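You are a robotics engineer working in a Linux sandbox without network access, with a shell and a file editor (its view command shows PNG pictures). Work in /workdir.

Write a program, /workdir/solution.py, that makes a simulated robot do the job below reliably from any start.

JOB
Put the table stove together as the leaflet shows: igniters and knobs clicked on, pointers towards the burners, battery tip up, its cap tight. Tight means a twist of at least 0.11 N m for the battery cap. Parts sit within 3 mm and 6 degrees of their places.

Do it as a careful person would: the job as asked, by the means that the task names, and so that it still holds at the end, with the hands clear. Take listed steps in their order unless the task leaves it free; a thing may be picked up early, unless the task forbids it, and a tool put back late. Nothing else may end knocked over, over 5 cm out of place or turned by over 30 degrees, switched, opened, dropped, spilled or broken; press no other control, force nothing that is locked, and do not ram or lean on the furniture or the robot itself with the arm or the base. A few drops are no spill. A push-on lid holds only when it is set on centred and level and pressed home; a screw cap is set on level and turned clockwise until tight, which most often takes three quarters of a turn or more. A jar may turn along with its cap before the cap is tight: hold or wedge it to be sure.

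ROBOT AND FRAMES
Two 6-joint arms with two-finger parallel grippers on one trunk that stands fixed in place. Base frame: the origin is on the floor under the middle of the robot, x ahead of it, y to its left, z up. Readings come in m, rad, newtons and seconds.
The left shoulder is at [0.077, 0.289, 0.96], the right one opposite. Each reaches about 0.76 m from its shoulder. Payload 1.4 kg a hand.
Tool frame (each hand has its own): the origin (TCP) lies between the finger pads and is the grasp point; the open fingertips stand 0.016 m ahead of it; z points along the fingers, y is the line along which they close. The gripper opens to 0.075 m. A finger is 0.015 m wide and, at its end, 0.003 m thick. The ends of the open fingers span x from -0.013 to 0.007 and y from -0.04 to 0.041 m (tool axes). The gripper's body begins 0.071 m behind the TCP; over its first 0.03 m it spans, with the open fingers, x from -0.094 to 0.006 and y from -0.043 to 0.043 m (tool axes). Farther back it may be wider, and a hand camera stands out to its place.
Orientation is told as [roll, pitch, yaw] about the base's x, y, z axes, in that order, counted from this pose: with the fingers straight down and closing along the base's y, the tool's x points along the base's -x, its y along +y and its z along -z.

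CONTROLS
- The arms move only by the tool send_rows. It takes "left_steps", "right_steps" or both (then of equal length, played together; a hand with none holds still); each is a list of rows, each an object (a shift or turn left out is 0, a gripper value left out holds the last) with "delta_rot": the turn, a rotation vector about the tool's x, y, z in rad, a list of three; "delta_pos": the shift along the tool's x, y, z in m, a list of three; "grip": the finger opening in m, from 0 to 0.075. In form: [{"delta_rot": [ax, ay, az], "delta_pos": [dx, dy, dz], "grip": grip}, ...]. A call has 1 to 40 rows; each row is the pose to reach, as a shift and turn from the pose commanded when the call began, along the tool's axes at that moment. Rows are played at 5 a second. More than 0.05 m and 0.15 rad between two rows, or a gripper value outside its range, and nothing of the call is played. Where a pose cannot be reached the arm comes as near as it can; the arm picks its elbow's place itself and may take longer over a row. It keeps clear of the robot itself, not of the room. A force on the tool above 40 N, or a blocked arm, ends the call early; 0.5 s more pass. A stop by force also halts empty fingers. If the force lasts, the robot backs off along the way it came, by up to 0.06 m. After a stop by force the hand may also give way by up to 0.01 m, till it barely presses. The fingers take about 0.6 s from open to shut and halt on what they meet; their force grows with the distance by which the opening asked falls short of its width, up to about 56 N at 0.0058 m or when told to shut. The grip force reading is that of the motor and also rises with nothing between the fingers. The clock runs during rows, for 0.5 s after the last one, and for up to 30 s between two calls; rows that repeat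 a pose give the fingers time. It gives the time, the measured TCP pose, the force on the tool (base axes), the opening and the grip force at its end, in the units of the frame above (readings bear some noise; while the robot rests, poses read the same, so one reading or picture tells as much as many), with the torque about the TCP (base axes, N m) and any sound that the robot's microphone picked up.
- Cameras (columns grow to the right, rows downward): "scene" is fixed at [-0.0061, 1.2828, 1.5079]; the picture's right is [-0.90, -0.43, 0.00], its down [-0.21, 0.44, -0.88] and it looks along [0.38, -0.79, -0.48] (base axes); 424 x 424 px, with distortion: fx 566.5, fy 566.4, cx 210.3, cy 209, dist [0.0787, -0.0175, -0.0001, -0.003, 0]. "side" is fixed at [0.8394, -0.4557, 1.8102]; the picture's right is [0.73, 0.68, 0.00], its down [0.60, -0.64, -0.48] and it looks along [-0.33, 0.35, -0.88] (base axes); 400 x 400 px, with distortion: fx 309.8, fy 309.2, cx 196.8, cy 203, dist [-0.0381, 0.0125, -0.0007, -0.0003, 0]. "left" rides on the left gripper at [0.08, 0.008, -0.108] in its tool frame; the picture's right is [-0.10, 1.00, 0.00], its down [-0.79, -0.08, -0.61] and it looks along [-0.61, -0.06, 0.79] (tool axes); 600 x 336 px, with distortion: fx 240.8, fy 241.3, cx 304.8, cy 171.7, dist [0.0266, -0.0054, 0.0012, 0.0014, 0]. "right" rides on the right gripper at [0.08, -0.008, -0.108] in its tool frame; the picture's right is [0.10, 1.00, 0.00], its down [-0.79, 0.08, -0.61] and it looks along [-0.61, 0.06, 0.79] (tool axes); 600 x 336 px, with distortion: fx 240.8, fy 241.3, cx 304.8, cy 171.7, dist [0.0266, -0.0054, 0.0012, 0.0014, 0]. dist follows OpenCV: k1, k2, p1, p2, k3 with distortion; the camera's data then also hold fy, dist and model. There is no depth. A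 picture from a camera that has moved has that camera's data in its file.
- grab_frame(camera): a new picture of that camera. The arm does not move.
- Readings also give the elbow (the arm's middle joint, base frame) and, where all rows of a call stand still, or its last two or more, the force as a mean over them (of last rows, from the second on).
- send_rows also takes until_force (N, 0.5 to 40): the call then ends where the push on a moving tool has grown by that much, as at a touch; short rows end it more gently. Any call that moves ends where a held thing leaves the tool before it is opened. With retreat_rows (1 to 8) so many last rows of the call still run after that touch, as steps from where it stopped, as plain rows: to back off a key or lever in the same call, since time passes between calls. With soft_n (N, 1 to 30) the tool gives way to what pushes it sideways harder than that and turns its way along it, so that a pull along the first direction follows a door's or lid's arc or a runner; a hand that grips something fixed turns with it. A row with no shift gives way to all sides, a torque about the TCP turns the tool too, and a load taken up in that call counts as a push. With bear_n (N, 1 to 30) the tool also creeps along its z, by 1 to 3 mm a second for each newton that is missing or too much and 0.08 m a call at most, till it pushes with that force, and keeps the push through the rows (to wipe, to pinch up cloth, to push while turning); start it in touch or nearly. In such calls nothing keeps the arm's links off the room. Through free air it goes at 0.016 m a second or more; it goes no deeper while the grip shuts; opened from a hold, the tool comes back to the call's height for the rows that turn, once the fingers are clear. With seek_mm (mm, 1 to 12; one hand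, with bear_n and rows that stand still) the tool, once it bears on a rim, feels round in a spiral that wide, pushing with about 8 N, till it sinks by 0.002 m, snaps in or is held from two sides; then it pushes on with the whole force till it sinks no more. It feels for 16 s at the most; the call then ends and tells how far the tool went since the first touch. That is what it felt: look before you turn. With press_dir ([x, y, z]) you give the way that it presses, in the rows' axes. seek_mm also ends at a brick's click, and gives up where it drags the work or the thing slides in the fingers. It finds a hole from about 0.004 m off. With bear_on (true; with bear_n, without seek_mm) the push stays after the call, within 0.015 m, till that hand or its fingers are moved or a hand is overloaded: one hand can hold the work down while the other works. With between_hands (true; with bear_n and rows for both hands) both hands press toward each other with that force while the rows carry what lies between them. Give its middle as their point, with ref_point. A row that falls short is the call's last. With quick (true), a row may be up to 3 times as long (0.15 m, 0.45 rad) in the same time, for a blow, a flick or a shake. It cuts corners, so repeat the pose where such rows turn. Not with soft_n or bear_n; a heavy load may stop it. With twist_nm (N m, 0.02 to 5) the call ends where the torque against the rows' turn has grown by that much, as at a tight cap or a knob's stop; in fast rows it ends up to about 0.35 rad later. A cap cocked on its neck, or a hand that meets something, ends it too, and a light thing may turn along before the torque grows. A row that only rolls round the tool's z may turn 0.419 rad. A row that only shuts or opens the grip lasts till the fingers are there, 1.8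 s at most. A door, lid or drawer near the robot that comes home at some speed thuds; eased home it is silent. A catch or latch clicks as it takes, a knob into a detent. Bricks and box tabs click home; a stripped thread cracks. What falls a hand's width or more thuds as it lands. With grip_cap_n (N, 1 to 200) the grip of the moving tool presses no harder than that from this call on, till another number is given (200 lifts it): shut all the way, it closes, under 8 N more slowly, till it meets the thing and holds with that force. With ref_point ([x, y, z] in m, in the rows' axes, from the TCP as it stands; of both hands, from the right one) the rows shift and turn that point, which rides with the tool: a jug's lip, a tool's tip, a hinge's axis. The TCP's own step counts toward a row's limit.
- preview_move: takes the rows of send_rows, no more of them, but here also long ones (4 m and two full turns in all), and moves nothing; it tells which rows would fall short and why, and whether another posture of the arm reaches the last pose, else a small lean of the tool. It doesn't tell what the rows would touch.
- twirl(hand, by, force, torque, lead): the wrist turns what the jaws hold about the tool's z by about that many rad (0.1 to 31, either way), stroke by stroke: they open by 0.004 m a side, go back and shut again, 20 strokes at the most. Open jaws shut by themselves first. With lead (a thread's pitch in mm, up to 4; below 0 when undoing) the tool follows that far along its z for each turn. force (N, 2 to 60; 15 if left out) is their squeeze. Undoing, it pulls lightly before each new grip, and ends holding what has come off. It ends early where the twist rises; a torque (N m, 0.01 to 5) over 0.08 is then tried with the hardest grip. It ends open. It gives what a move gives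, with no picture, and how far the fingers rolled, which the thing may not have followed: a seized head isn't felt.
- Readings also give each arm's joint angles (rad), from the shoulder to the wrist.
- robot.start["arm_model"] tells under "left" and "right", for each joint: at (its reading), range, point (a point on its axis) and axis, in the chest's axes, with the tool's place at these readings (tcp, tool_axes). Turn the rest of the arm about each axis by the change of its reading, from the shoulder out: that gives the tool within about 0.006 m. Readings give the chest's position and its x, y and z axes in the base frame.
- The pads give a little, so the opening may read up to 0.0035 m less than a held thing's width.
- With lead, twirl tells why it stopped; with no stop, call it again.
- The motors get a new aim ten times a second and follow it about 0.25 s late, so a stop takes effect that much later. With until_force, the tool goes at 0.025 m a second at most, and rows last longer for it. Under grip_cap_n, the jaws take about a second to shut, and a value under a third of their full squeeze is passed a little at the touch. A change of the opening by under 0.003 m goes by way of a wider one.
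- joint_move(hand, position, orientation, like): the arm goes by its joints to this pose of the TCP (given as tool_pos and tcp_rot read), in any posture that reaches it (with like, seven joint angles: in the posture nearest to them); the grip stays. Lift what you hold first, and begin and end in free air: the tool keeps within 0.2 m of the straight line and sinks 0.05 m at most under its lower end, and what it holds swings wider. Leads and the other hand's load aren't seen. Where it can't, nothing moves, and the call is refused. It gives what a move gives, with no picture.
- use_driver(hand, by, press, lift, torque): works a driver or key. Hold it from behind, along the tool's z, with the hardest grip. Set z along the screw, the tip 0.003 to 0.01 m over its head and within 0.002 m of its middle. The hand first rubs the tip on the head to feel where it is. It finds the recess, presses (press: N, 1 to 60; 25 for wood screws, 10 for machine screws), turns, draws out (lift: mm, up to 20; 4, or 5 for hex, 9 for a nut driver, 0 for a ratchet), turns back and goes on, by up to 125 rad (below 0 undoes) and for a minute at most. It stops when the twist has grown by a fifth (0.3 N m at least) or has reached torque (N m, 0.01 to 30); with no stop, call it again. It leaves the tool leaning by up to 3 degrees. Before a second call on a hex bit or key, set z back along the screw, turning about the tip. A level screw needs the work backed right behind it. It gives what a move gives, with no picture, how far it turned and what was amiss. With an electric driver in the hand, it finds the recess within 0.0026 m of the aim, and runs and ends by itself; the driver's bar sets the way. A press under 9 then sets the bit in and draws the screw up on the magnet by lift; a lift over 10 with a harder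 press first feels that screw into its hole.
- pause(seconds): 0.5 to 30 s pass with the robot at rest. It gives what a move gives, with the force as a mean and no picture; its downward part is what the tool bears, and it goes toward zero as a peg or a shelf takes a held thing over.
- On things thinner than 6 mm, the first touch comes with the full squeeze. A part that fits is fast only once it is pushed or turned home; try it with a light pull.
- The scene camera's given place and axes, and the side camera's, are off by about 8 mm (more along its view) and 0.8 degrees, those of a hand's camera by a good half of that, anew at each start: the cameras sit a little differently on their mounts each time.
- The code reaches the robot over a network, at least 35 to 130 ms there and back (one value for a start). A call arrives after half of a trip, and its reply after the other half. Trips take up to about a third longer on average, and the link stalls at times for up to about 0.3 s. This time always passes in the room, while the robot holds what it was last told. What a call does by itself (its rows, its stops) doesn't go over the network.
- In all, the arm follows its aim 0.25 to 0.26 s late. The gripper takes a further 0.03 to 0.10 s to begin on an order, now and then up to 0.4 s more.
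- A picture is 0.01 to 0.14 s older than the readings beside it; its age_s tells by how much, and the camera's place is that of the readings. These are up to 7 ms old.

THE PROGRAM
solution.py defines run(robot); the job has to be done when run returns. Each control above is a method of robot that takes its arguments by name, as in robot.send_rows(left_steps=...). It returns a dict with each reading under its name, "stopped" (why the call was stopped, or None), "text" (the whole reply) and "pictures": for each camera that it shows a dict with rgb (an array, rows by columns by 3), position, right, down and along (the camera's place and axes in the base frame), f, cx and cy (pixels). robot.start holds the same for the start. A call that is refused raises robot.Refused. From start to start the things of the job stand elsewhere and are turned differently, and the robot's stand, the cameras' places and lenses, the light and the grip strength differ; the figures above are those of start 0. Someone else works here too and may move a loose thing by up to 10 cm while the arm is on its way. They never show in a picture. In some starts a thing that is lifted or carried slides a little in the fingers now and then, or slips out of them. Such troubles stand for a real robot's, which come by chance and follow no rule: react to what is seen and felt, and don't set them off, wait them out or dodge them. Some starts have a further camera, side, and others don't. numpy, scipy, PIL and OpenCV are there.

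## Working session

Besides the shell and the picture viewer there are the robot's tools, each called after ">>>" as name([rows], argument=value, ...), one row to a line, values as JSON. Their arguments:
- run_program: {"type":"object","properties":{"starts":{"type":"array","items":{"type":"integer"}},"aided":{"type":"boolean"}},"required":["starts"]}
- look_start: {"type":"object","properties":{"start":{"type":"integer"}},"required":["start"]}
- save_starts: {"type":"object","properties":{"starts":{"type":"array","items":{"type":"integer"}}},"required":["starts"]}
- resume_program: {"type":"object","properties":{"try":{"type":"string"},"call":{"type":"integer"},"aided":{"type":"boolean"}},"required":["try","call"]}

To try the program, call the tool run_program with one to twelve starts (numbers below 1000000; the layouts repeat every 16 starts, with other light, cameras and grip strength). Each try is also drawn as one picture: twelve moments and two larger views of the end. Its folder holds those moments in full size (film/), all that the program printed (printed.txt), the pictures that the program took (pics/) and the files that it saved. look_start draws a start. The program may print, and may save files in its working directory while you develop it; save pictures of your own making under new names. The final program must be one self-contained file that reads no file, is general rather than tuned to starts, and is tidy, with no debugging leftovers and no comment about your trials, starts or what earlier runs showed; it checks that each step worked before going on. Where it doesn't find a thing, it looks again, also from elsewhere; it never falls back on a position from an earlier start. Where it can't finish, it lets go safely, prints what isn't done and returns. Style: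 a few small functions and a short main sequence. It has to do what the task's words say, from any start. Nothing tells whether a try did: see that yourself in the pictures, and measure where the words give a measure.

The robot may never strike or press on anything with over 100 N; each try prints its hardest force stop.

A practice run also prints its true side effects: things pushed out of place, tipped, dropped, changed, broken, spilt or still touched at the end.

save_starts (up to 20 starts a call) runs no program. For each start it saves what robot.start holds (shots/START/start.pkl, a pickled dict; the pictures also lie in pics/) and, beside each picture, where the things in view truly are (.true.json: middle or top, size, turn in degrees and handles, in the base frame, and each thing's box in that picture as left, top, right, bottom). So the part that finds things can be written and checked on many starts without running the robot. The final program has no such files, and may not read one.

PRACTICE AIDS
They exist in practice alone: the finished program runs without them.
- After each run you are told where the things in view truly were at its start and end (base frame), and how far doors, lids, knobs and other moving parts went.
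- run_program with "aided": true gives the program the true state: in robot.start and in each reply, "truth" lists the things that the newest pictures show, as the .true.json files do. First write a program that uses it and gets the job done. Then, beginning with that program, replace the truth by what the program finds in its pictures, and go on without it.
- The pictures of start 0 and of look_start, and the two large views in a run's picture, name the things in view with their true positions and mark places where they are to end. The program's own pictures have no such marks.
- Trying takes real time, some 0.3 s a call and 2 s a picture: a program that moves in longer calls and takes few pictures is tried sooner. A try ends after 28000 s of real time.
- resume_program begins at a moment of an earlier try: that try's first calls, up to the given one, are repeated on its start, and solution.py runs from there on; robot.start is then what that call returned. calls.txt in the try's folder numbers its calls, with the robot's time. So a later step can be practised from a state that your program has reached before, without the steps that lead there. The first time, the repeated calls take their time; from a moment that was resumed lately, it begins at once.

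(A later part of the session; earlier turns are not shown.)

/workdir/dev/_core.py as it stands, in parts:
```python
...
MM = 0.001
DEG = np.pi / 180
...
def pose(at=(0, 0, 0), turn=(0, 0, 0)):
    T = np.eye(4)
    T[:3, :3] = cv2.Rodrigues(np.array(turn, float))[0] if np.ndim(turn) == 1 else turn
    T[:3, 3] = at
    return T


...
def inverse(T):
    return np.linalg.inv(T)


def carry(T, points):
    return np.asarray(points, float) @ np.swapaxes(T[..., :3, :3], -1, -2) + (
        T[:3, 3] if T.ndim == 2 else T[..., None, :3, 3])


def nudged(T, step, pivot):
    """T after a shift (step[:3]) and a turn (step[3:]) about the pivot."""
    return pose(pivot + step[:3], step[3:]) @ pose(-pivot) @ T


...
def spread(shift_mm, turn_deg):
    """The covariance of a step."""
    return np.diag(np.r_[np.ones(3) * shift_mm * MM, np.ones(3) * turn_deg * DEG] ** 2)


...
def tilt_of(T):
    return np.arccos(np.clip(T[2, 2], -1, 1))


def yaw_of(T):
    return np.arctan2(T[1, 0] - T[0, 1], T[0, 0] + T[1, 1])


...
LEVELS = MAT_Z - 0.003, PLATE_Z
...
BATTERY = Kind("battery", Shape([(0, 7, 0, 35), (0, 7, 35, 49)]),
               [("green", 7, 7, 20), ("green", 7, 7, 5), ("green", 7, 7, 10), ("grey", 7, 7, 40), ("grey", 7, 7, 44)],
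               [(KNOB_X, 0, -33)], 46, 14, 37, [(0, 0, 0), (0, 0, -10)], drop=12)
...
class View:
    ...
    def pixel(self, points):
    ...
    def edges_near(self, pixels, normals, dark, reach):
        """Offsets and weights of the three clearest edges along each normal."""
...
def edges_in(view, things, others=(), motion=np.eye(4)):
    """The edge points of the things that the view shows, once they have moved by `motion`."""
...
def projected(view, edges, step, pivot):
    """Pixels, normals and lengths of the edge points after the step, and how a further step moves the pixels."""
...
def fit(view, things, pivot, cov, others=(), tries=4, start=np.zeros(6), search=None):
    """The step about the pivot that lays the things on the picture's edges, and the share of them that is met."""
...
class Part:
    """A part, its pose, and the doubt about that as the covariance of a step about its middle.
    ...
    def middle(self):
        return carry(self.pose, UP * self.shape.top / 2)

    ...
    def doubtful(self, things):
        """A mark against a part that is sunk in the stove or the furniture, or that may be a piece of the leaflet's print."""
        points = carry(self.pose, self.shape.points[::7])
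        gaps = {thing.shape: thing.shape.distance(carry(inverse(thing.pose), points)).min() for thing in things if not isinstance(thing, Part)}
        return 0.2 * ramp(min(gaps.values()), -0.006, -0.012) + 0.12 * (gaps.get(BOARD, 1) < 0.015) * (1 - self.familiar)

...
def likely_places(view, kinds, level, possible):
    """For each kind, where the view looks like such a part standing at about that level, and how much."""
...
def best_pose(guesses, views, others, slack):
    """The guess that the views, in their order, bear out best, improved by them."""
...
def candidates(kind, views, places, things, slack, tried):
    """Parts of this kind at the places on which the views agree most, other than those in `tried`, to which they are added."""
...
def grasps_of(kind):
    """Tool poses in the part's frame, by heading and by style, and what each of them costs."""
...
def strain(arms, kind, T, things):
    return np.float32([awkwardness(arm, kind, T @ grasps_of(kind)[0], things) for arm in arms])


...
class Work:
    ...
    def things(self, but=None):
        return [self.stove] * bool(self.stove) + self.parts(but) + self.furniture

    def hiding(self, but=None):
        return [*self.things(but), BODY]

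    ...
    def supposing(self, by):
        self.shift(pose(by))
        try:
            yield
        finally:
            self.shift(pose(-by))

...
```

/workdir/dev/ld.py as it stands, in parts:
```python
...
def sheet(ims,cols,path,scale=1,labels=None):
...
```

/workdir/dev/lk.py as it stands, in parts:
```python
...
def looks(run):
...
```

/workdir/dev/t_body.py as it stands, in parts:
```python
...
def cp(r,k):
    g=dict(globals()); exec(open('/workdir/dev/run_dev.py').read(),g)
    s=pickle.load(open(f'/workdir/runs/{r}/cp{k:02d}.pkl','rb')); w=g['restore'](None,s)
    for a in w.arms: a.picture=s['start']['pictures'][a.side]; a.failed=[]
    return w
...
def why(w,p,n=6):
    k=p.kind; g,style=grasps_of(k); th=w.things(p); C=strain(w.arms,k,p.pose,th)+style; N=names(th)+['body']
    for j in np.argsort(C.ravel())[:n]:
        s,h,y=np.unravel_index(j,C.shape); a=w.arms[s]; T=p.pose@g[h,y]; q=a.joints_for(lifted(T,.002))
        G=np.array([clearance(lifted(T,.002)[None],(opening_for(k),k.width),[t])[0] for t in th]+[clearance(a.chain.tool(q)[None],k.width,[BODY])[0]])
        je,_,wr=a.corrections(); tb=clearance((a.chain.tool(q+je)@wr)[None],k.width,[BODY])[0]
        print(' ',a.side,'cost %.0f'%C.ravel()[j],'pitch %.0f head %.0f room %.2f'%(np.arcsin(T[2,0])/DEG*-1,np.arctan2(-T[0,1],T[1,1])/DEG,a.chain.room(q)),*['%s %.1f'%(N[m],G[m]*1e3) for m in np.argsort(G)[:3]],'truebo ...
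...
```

View /workdir/v/a.png

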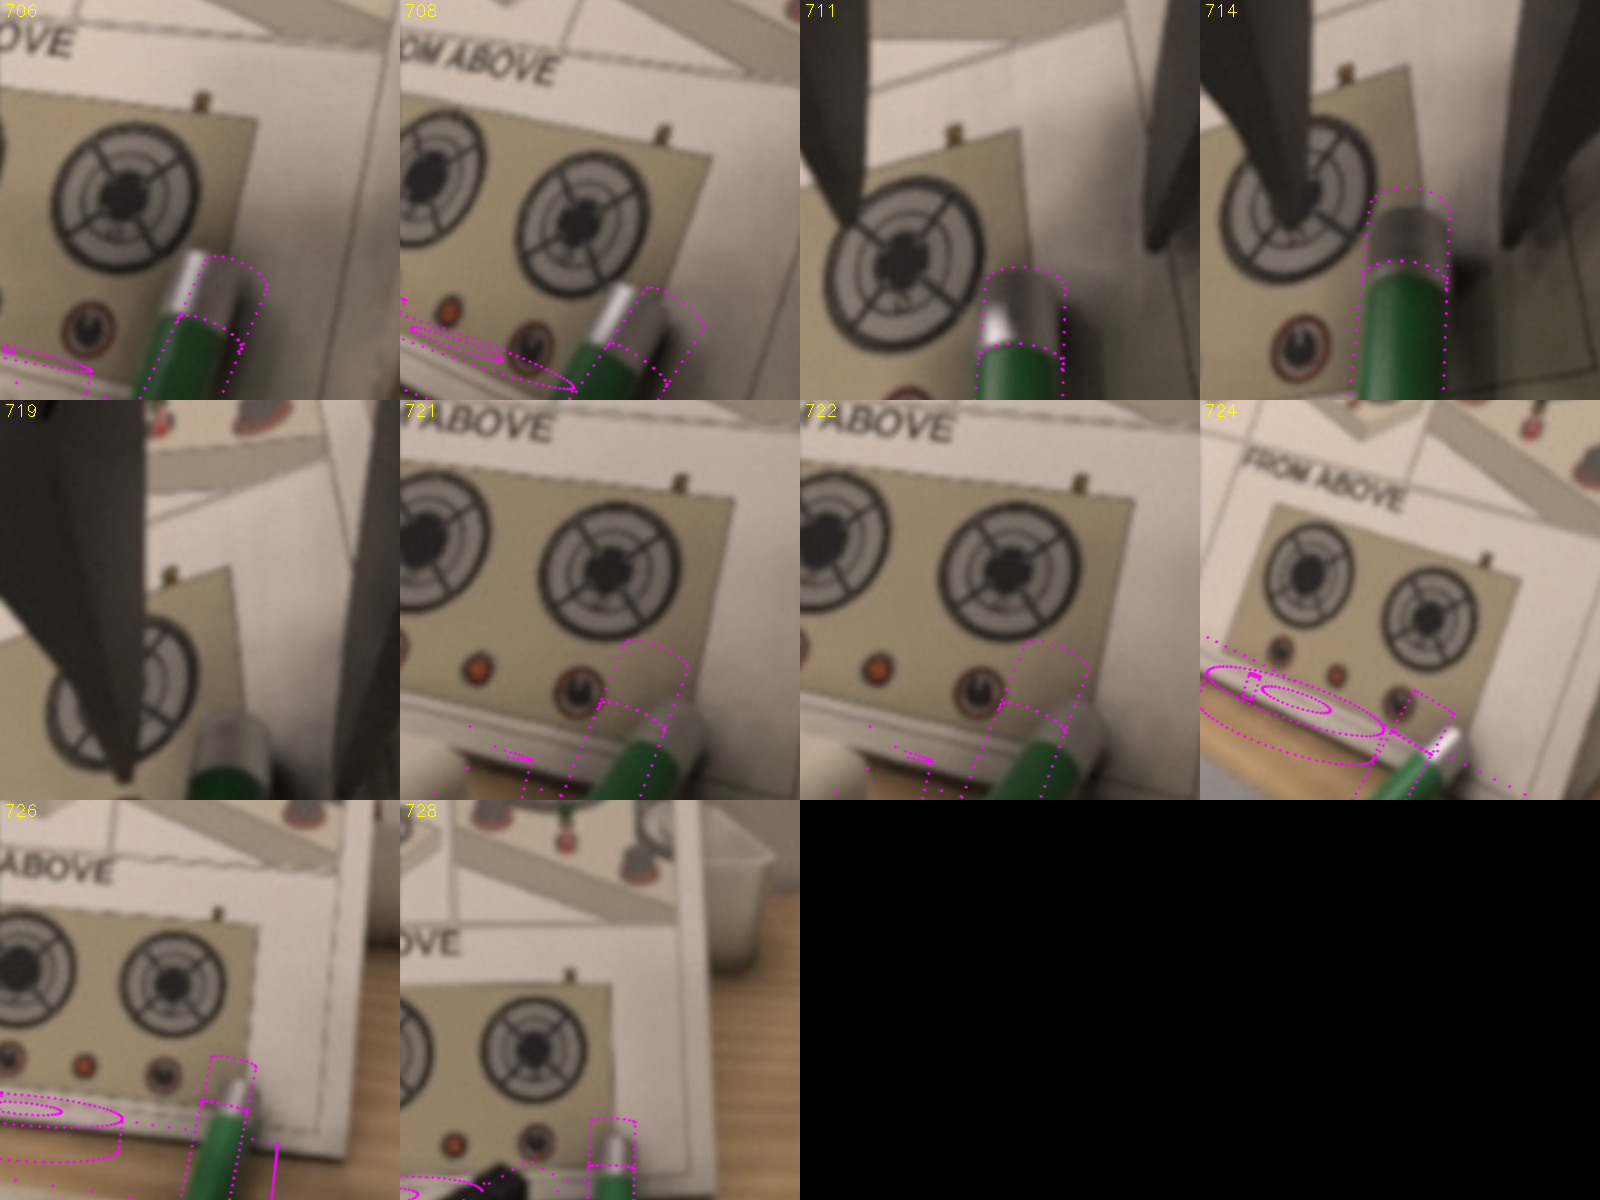

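```bash
cd /workdir/dev; cat > t_l4.py <<'E'
from t_body import *
w=cp('023_start1092',16); A=looks('023_start1092')
p=[p for p in w.loose if p.kind is BATTERY][0]
p.pose=[T for n,T in A[721].things if n=='battery'][0]; p.cov=spread(1,1)
print('mat',w.mat.pose[:3,3],yaw_of(w.mat.pose)/DEG, [q.kind.name for q in w.loose])
for ks in ((721,722),(724,726,728)):
    views=[A[k].view for k in ks]; others=w.hiding(p); slack=spread(1,0.3)
    pl=[likely_places(v,[BATTERY],LEVELS[0],w.possible) for v in views]
    for k,q in zip(ks,pl): print(k,[(round(float(a),2),(b*1e3).round().tolist(),(carry(inverse(w.mat.pose),b)*1e3).round().tolist()) for a,b in q[BATTERY]])
    opts=[best_pose([Part(BATTERY,p.pose,p.cov+spread(4,3),familiar=.8)],views,others,slack)]+candidates(BATTERY,views,pl,others,slack,[])
    for o in opts: print('  %.2f'%o.score,np.round(o.scores,2),(o.middle*1e3).round(),'tilt %.0f'%(tilt_of(o.pose)/DEG),'doubt %.2f'%o.doubtful(others))
E
python t_l4.py; sed -n 1,205p ../src/30_vision.py | sed -n 60,205p
```

```text
mat [ 0.5  -0.08  0.75] -0.5999999999999934 ['battery cap', 'battery']
721 [(0.76, [665.0, -262.0, 767.0], [163.0, -183.0, 17.0]), (0.76, [695.0, -260.0, 767.0], [193.0, -181.0, 17.0])]
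722 [(0.76, [665.0, -262.0, 767.0], [163.0, -183.0, 17.0]), (0.76, [695.0, -260.0, 767.0], [193.0, -181.0, 17.0])]
  0.13 [0.23 0.21] [ 705. -252.  761.] tilt 42 doubt 0.02
  0.21 [0.27 0.3 ] [ 678. -253.  760.] tilt 90 doubt 0.00
  0.09 [0.28 0.29] [ 699. -261.  768.] tilt 48 doubt 0.12
724 [(0.75, [703.0, -261.0, 767.0], [201.0, -182.0, 17.0]), (0.75, [675.0, -265.0, 767.0], [173.0, -186.0, 17.0])]
726 [(0.79, [699.0, -255.0, 767.0], [197.0, -175.0, 17.0]), (0.78, [673.0, -253.0, 767.0], [171.0, -173.0, 17.0])]
728 [(0.78, [698.0, -252.0, 767.0], [196.0, -172.0, 17.0]), (0.77, [672.0, -248.0, 767.0], [170.0, -169.0, 17.0])]
  0.18 [0.32 0.22 0.27] [ 700. -251.  766.] tilt 41 doubt 0.02
  0.09 [0.13 0.23 0.08] [ 701. -258.  770.] tilt 46 doubt 0.00
  0.21 [0.13 0.26 0.43] [ 665. -258.  781.] tilt 48 doubt 0.00
        return cv2.GaussianBlur(np.dstack([*edge_field(*self.slopes()), gx / length, gy / length]) * self.free[..., None], (0, 0), 1.2)

    def edges_near(self, pixels, normals, dark, reach):
        """Offsets and weights of the three clearest edges along each normal."""
        offsets = np.arange(-reach, reach + 0.01, 0.5)
        grid = (pixels[:, None] + offsets[:, None] * normals[:, None]).astype(np.float32)
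        gx, gy = (cv2.remap(g, grid, None, cv2.INTER_CUBIC, borderMode=cv2.BORDER_REPLICATE) for g in self.slopes())
        nx, ny = normals.T[..., None, None].astype(np.float32)
        across, along = gx * nx + gy * ny, norm(gy * nx - gx * ny)
        across = np.where(dark[:, None], across.sum(-1) / 3 ** 0.5, norm(across))
        before, here, after = across[:, :-2], across[:, 1:-1], across[:, 2:]
        peaks = np.where((here >= before) & (here > after), np.maximum(here - 1.3 * along[:, 1:-1], 0), 0)
        places = offsets[1:-1] + 0.25 * (before - after) / np.minimum(before - 2 * here + after, -1e-6)
        best = np.argsort(-peaks, 1)[:, :3]
        peaks = np.take_along_axis(peaks, best, 1)
        return np.take_along_axis(places, best, 1), peaks ** 2 / (peaks ** 2 + 9) * np.sqrt(peaks / (peaks[:, :1] + 1e-6))

    def rough_match(self, pixels, normals, dark):
        """How well each set of pixels lies on edges that run across the normals."""
        nx, ny = normals.T
        wanted = np.c_[~dark * (nx * nx - ny * ny), ~dark * 2 * nx * ny, dark * nx, dark * ny]
        return np.einsum("snk,nk->s", self.at(self.fields(), pixels), wanted.astype(np.float32))


def edges_in(view, things, others=(), motion=np.eye(4)):
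    """The edge points of the things that the view shows, once they have moved by `motion`."""
    moved = [(thing.shape, motion @ thing.pose) for thing in things]
    found = []
    for shape, T in moved:
        points, steps, outward = shape.edges(carry(inverse(T), view.eye))
        found.append(np.c_[carry(T, points), steps @ T[:3, :3].T, outward @ T[:3, :3].T, np.full(len(points), shape.dark)])
    found = np.vstack(found)
    found = found[view.shows(found[:, :3])]
    for shape, T in moved + [(thing.shape, thing.pose) for thing in others]:
        back = inverse(T)
        found = found[~shape.hides(carry(back, found[:, :3]), carry(back, view.eye))]
    back = inverse(motion)
    return SimpleNamespace(points=carry(back, found[:, :3]), steps=found[:, 3:6] @ back[:3, :3].T,
                           outward=found[:, 6:9] @ back[:3, :3].T, dark=found[:, 9] > 0)


def projected(view, edges, step, pivot):
    """Pixels, normals and lengths of the edge points after the step, and how a further step moves the pixels."""
    motion = nudged(np.eye(4), step, pivot)
    points = carry(motion, edges.points)
    shifts = np.stack([0 * points, 0.01 * edges.steps @ motion[:3, :3].T, 1e-5 * edges.outward @ motion[:3, :3].T,
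                       *(1e-5 * axis + 0 * points for axis in np.eye(3))])
    pixels = view.pixel(points + shifts)
    along, outward, by_shift = pixels[1] - pixels[0], pixels[2] - pixels[0], (pixels[3:] - pixels[0]).transpose(1, 2, 0) / 1e-5
    normals = unit(along[:, ::-1] * [-1, 1])
    normals *= np.where((normals * outward).sum(1) < 0, -1, 1)[:, None]
    by_turn = np.cross((points - pivot - step[:3])[:, None], by_shift)
    return pixels[0], normals, 100 * norm(along), np.concatenate([by_shift, by_turn], -1)


def refine(view, edges, pivot, cov, step, scales):
    """Draws the edge points to the picture's edges; cov holds the step near zero.

    Blur lets outlines look a little fatter or thinner, so a seventh unknown moves all of them outwards.
    """
    prior, step = np.linalg.inv(block_diag(cov + 1e-12 * np.eye(6), 0.35 ** 2)), np.r_[step, 0]
    for scale in scales:
        pixels, normals, lengths, moves = projected(view, edges, step[:6], pivot)
        slopes = np.c_[np.einsum("nk,nki->ni", normals, moves), np.ones(len(pixels))]
        offsets, weights = view.edges_near(pixels + step[6] * normals, normals, edges.dark, max(2.5 * scale, 2.5))
        trust, change = np.minimum(lengths / 3, 1)[:, None] / max(scale, 2) ** 2, np.zeros(7)
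        for _ in range(4):
            pull = weights * np.exp(-0.5 * ((offsets - (slopes @ change)[:, None]) / scale) ** 2)
            pull *= trust / (pull.sum(1, keepdims=True) + 0.15)
            information = (slopes.T * pull.sum(1)) @ slopes + prior
            change = np.linalg.solve(information, slopes.T @ (pull * offsets).sum(1) - prior @ step)
        step = step + change
    met = (weights * np.exp(-0.5 * ((offsets - (slopes @ change)[:, None]) / 0.7) ** 2)).max(1)
    return SimpleNamespace(step=step[:6], cov=np.linalg.inv(information)[:6, :6], support=met @ lengths / lengths.sum(),
                           length=lengths.sum(), surprise=np.sqrt(step @ prior @ step))


def rough_steps(view, edges, pivot, start, cov, count):
    """The most promising among many steps drawn from cov round the start."""
    some = slice(None, None, 1 + len(edges.points) // 150)
    pixels, normals, _, moves = (a[some] for a in projected(view, edges, start, pivot))
    steps = np.random.default_rng(0).multivariate_normal(np.zeros(6), cov, 300 * count, method="eigh")
    shifts = (steps @ moves.reshape(-1, 6).T).astype(np.float32).reshape(len(steps), -1, 2)
    scores = view.rough_match(pixels.astype(np.float32) + shifts, normals, edges.dark[some])
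    return start + steps[np.argsort(-scores)[:count]]


def fit(view, things, pivot, cov, others=(), tries=4, start=np.zeros(6), search=None):
    """The step about the pivot that lays the things on the picture's edges, and the share of them that is met."""
    nothing = SimpleNamespace(step=np.zeros(6), cov=cov, support=0.0, length=0.0, surprise=0.0)
    edges = edges_in(view, things, others, nudged(np.eye(4), start, pivot))
    if len(edges.points) < 12:
        return nothing
    starts = [start, *(rough_steps(view, edges, pivot, start, cov if search is None else search, tries) if tries else ())]
    best = max((refine(view, edges, pivot, cov, step, (2.5, 1.5, 1.0)) for step in starts),
               key=lambda found: found.support - 0.004 * found.surprise ** 2)
    edges = edges_in(view, things, others, nudged(np.eye(4), best.step, pivot))
    return refine(view, edges, pivot, cov, best.step, (1.5, 1.0, 0.7, 0.5)) if len(edges.points) >= 12 else nothing


class Plane:
    """A view laid flat on a level plane over the table. Its weights fade with distance, and are zero where it is hidden."""
    CELL = 2 * MM
    X, Y = np.arange(0.1, 0.9, CELL), np.arange(-0.8, 0.8, CELL)

    def __init__(self, view, height, stove=None):
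        rows, columns = abs(self.X - view.eye[0]) < 0.42, abs(self.Y - view.eye[1]) < 0.42
        x, y, self.cells = self.X[rows], self.Y[columns], np.ix_(rows, columns)
        self.points = np.dstack([*np.meshgrid(x, y, indexing="ij"), np.full((len(x), len(y)), height)]).astype(np.float32)
        self.pixels, free = view.pixel(self.points).astype(np.float32), view.free.copy()
        if stove and height < PLATE_Z:
            outline = view.pixel(carry(stove.pose, lattice((-110, 110, 6), (-190, 190, 9), ((height - PLATE_Z) / MM, 0, 2))))
            cv2.fillConvexPoly(free, cv2.convexHull(outline.astype(np.int32)), 0)
        self.free = np.float32(view.shows(self.points) * view.at(free, self.pixels))
        self.weights = self.free * np.float32(np.exp(-(norm(self.points - view.eye) / 0.3) ** 2) * 2.7)
        self.rgb = self.laid(view.rgb)
        self.field = [f * self.free for f in edge_field(*gradients(self.rgb))]

    def laid(self, image):
        return cv2.remap(image, self.pixels, None, cv2.INTER_LINEAR, borderMode=cv2.BORDER_REPLICATE)

    def grid(self, radius):
        reach = int(radius / self.CELL) + 3
        return np.mgrid[-reach:reach + 1, -reach:reach + 1].astype(np.float32) * self.CELL

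    def circles(self, radius):
        """For each place, how much of a circle round it runs along edges."""
        down, across = self.grid(radius)
        ring = np.exp(-0.5 * ((np.hypot(down, across) - radius) / (1.5 * MM)) ** 2)
        twice = 2 * np.arctan2(down, across)
        votes = sum(cv2.filter2D(f, -1, ring * g(twice)) for f, g in zip(self.field, (np.cos, np.sin)))
        return votes / ring.sum()

    def mean(self, image, inner, outer):
        """For each place, the image's mean over a ring round it."""
        radius = np.hypot(*self.grid(outer))
        ring = ((radius >= inner) & (radius <= outer)).astype(np.float32)
        return cv2.filter2D(image * self.free, -1, ring / ring.sum())

    def peaks(self, score, count, apart):
        size = int(apart / self.CELL) | 1
        rows, columns = np.nonzero(score >= cv2.dilate(score, np.ones((size, size))).clip(1e-3))
        best = np.argsort(-score[rows, columns])[:count]
        return [(score[i, j], self.points[i, j].astype(float)) for i, j in zip(rows[best], columns[best])]
```

```bash
cd /workdir; RAW=1 H=0 python dev/lk.py 023_start1092:708,721,724,726,728,719
```

```text
(no output)
```

View /workdir/v/a.png

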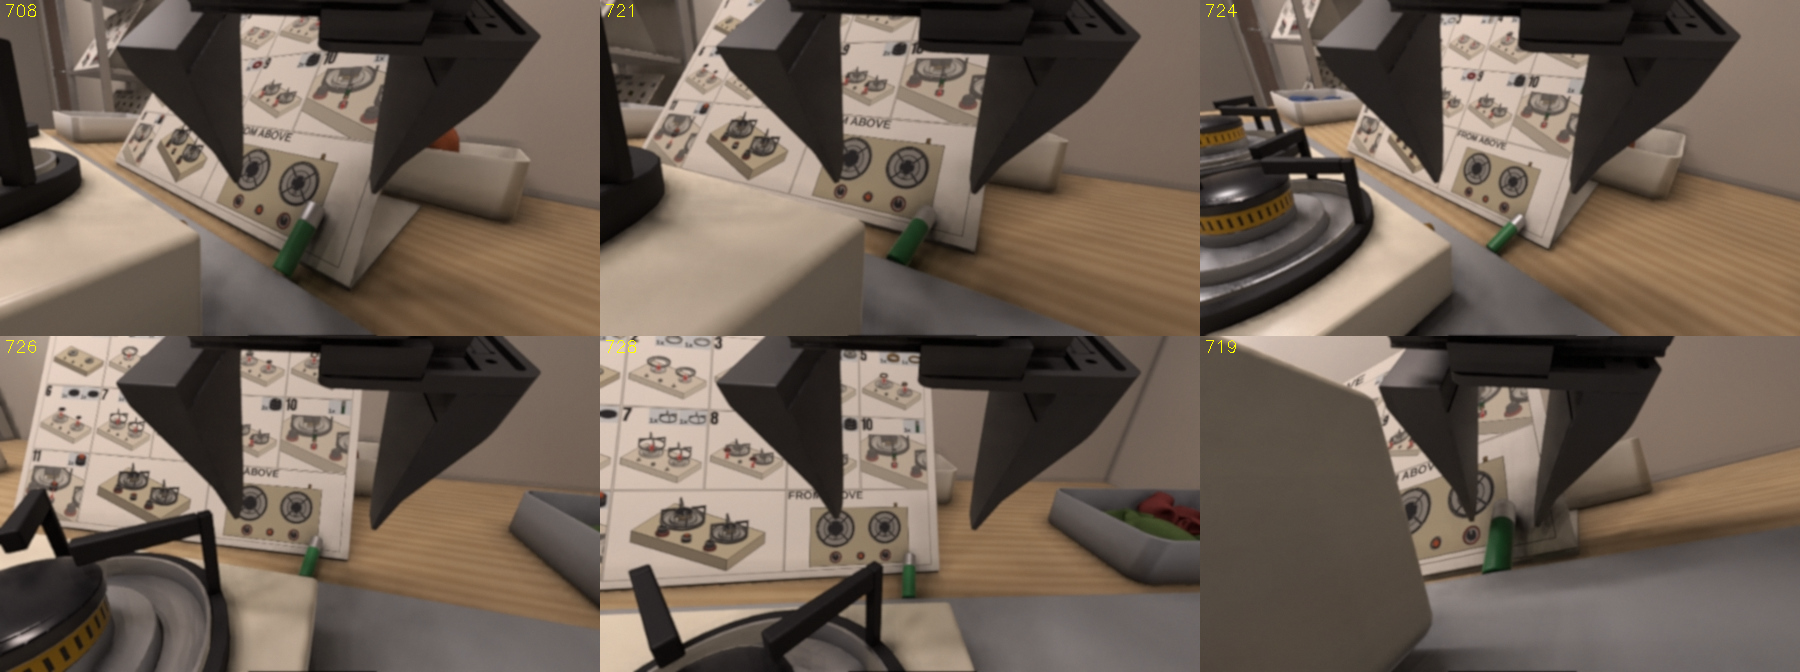

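```bash
cd /workdir/dev; cat > t_l4b.py <<'E'
from t_body import *
w=cp('023_start1092',16); A=looks('023_start1092')
p=[p for p in w.loose if p.kind is BATTERY][0]
P0=[T for n,T in A[721].things if n=='battery'][0]; others=w.hiding(p)
def met_picture(v,part,size=400,half=45):
    e=edges_in(v,[part],others); pix,nrm,ln,_=projected(v,e,np.zeros(6),part.middle); o,wt=v.edges_near(pix,nrm,e.dark,2.5)
    met=(wt*np.exp(-.5*(o/.7)**2)).max(1); k=size/2/half; c=v.pixel(part.middle)
    im=cv2.warpAffine(v.rgb,np.array([[-k,0,size/2+k*c[0]],[0,-k,size/2+k*c[1]]]),(size,size),flags=cv2.INTER_CUBIC)
    for u,m in zip(size/2-k*(pix-c),met): cv2.circle(im,tuple(np.round(u*16).astype(int)),20,(int(255*(1-m)),int(255*m),0),-1,cv2.LINE_AA,4)
    return im
ims=[];lab=[]
for k in (706,708,711,714,719,721,724,728):
    v=A[k].view; q=Part(BATTERY,P0,spread(6,6),familiar=.8); f=fit(v,[q],q.middle,q.cov,others,30); q.pose=nudged(q.pose,f.step,q.middle)
    ims.append(met_picture(v,q)); lab.append('%d %.2f z%.0f t%.0f'%(k,f.support,q.middle[2]*1e3,tilt_of(q.pose)/DEG))
sheet(ims,4,'../v/a.png',1,lab)
p.pose=P0
for by in ((0,0),(-30,0),(0,30),(0,45),(-30,30),(0,60)):
    b=np.r_[by,0]*MM
    with w.supposing(b): t=time.time(); print(by,'%.1f'%(strain(w.arms,BATTERY,p.pose,w.things(p))+grasps_of(BATTERY)[1]).min(),'%.1fs'%(time.time()-t)); why(w,p,2)
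E
python t_l4b.py
```

```text
(0, 0) 20.4 0.1s
  right cost 20 pitch 48 head 16 room 0.56 stove -0.5 board 0.0 mat 6.0 truebody 50.0
  right cost 30 pitch 48 head 16 room 0.48 board -2.4 stove 0.3 mat 13.4 truebody 50.0
(-30, 0) 22.5 0.1s
  right cost 22 pitch 48 head 16 room 0.56 stove -0.9 board 0.0 mat 6.0 truebody 50.0
  right cost 30 pitch 48 head 16 room 0.48 board -2.4 stove -0.1 mat 13.4 truebody 50.0
(0, 30) 10.0 0.1s
  right cost 10 pitch 48 head 4 room 0.58 board 2.1 stove 2.4 mat 23.8 truebody 50.0
  right cost 11 pitch 38 head 4 room 0.13 board 4.6 stove 5.8 table 20.0 truebody 50.0
(0, 45) 10.0 0.1s
  right cost 10 pitch 48 head 4 room 0.58 board 2.1 stove 17.4 mat 23.8 truebody 50.0
  right cost 10 pitch 48 head 4 room 0.64 board 4.6 mat 16.4 stove 16.6 truebody 50.0
(-30, 30) 10.5 0.1s
  right cost 10 pitch 48 head 4 room 0.58 stove 2.0 board 2.1 mat 23.8 truebody 50.0
  right cost 11 pitch 38 head 4 room 0.13 board 4.6 stove 5.4 table 20.0 truebody 50.0
(0, 60) 10.0 0.1s
  right cost 10 pitch 48 head 4 room 0.58 board 2.1 mat 23.8 table 26.2 truebody 50.0
  right cost 10 pitch 48 head 4 room 0.64 board 4.6 mat 16.4 table 18.7 truebody 50.0
```

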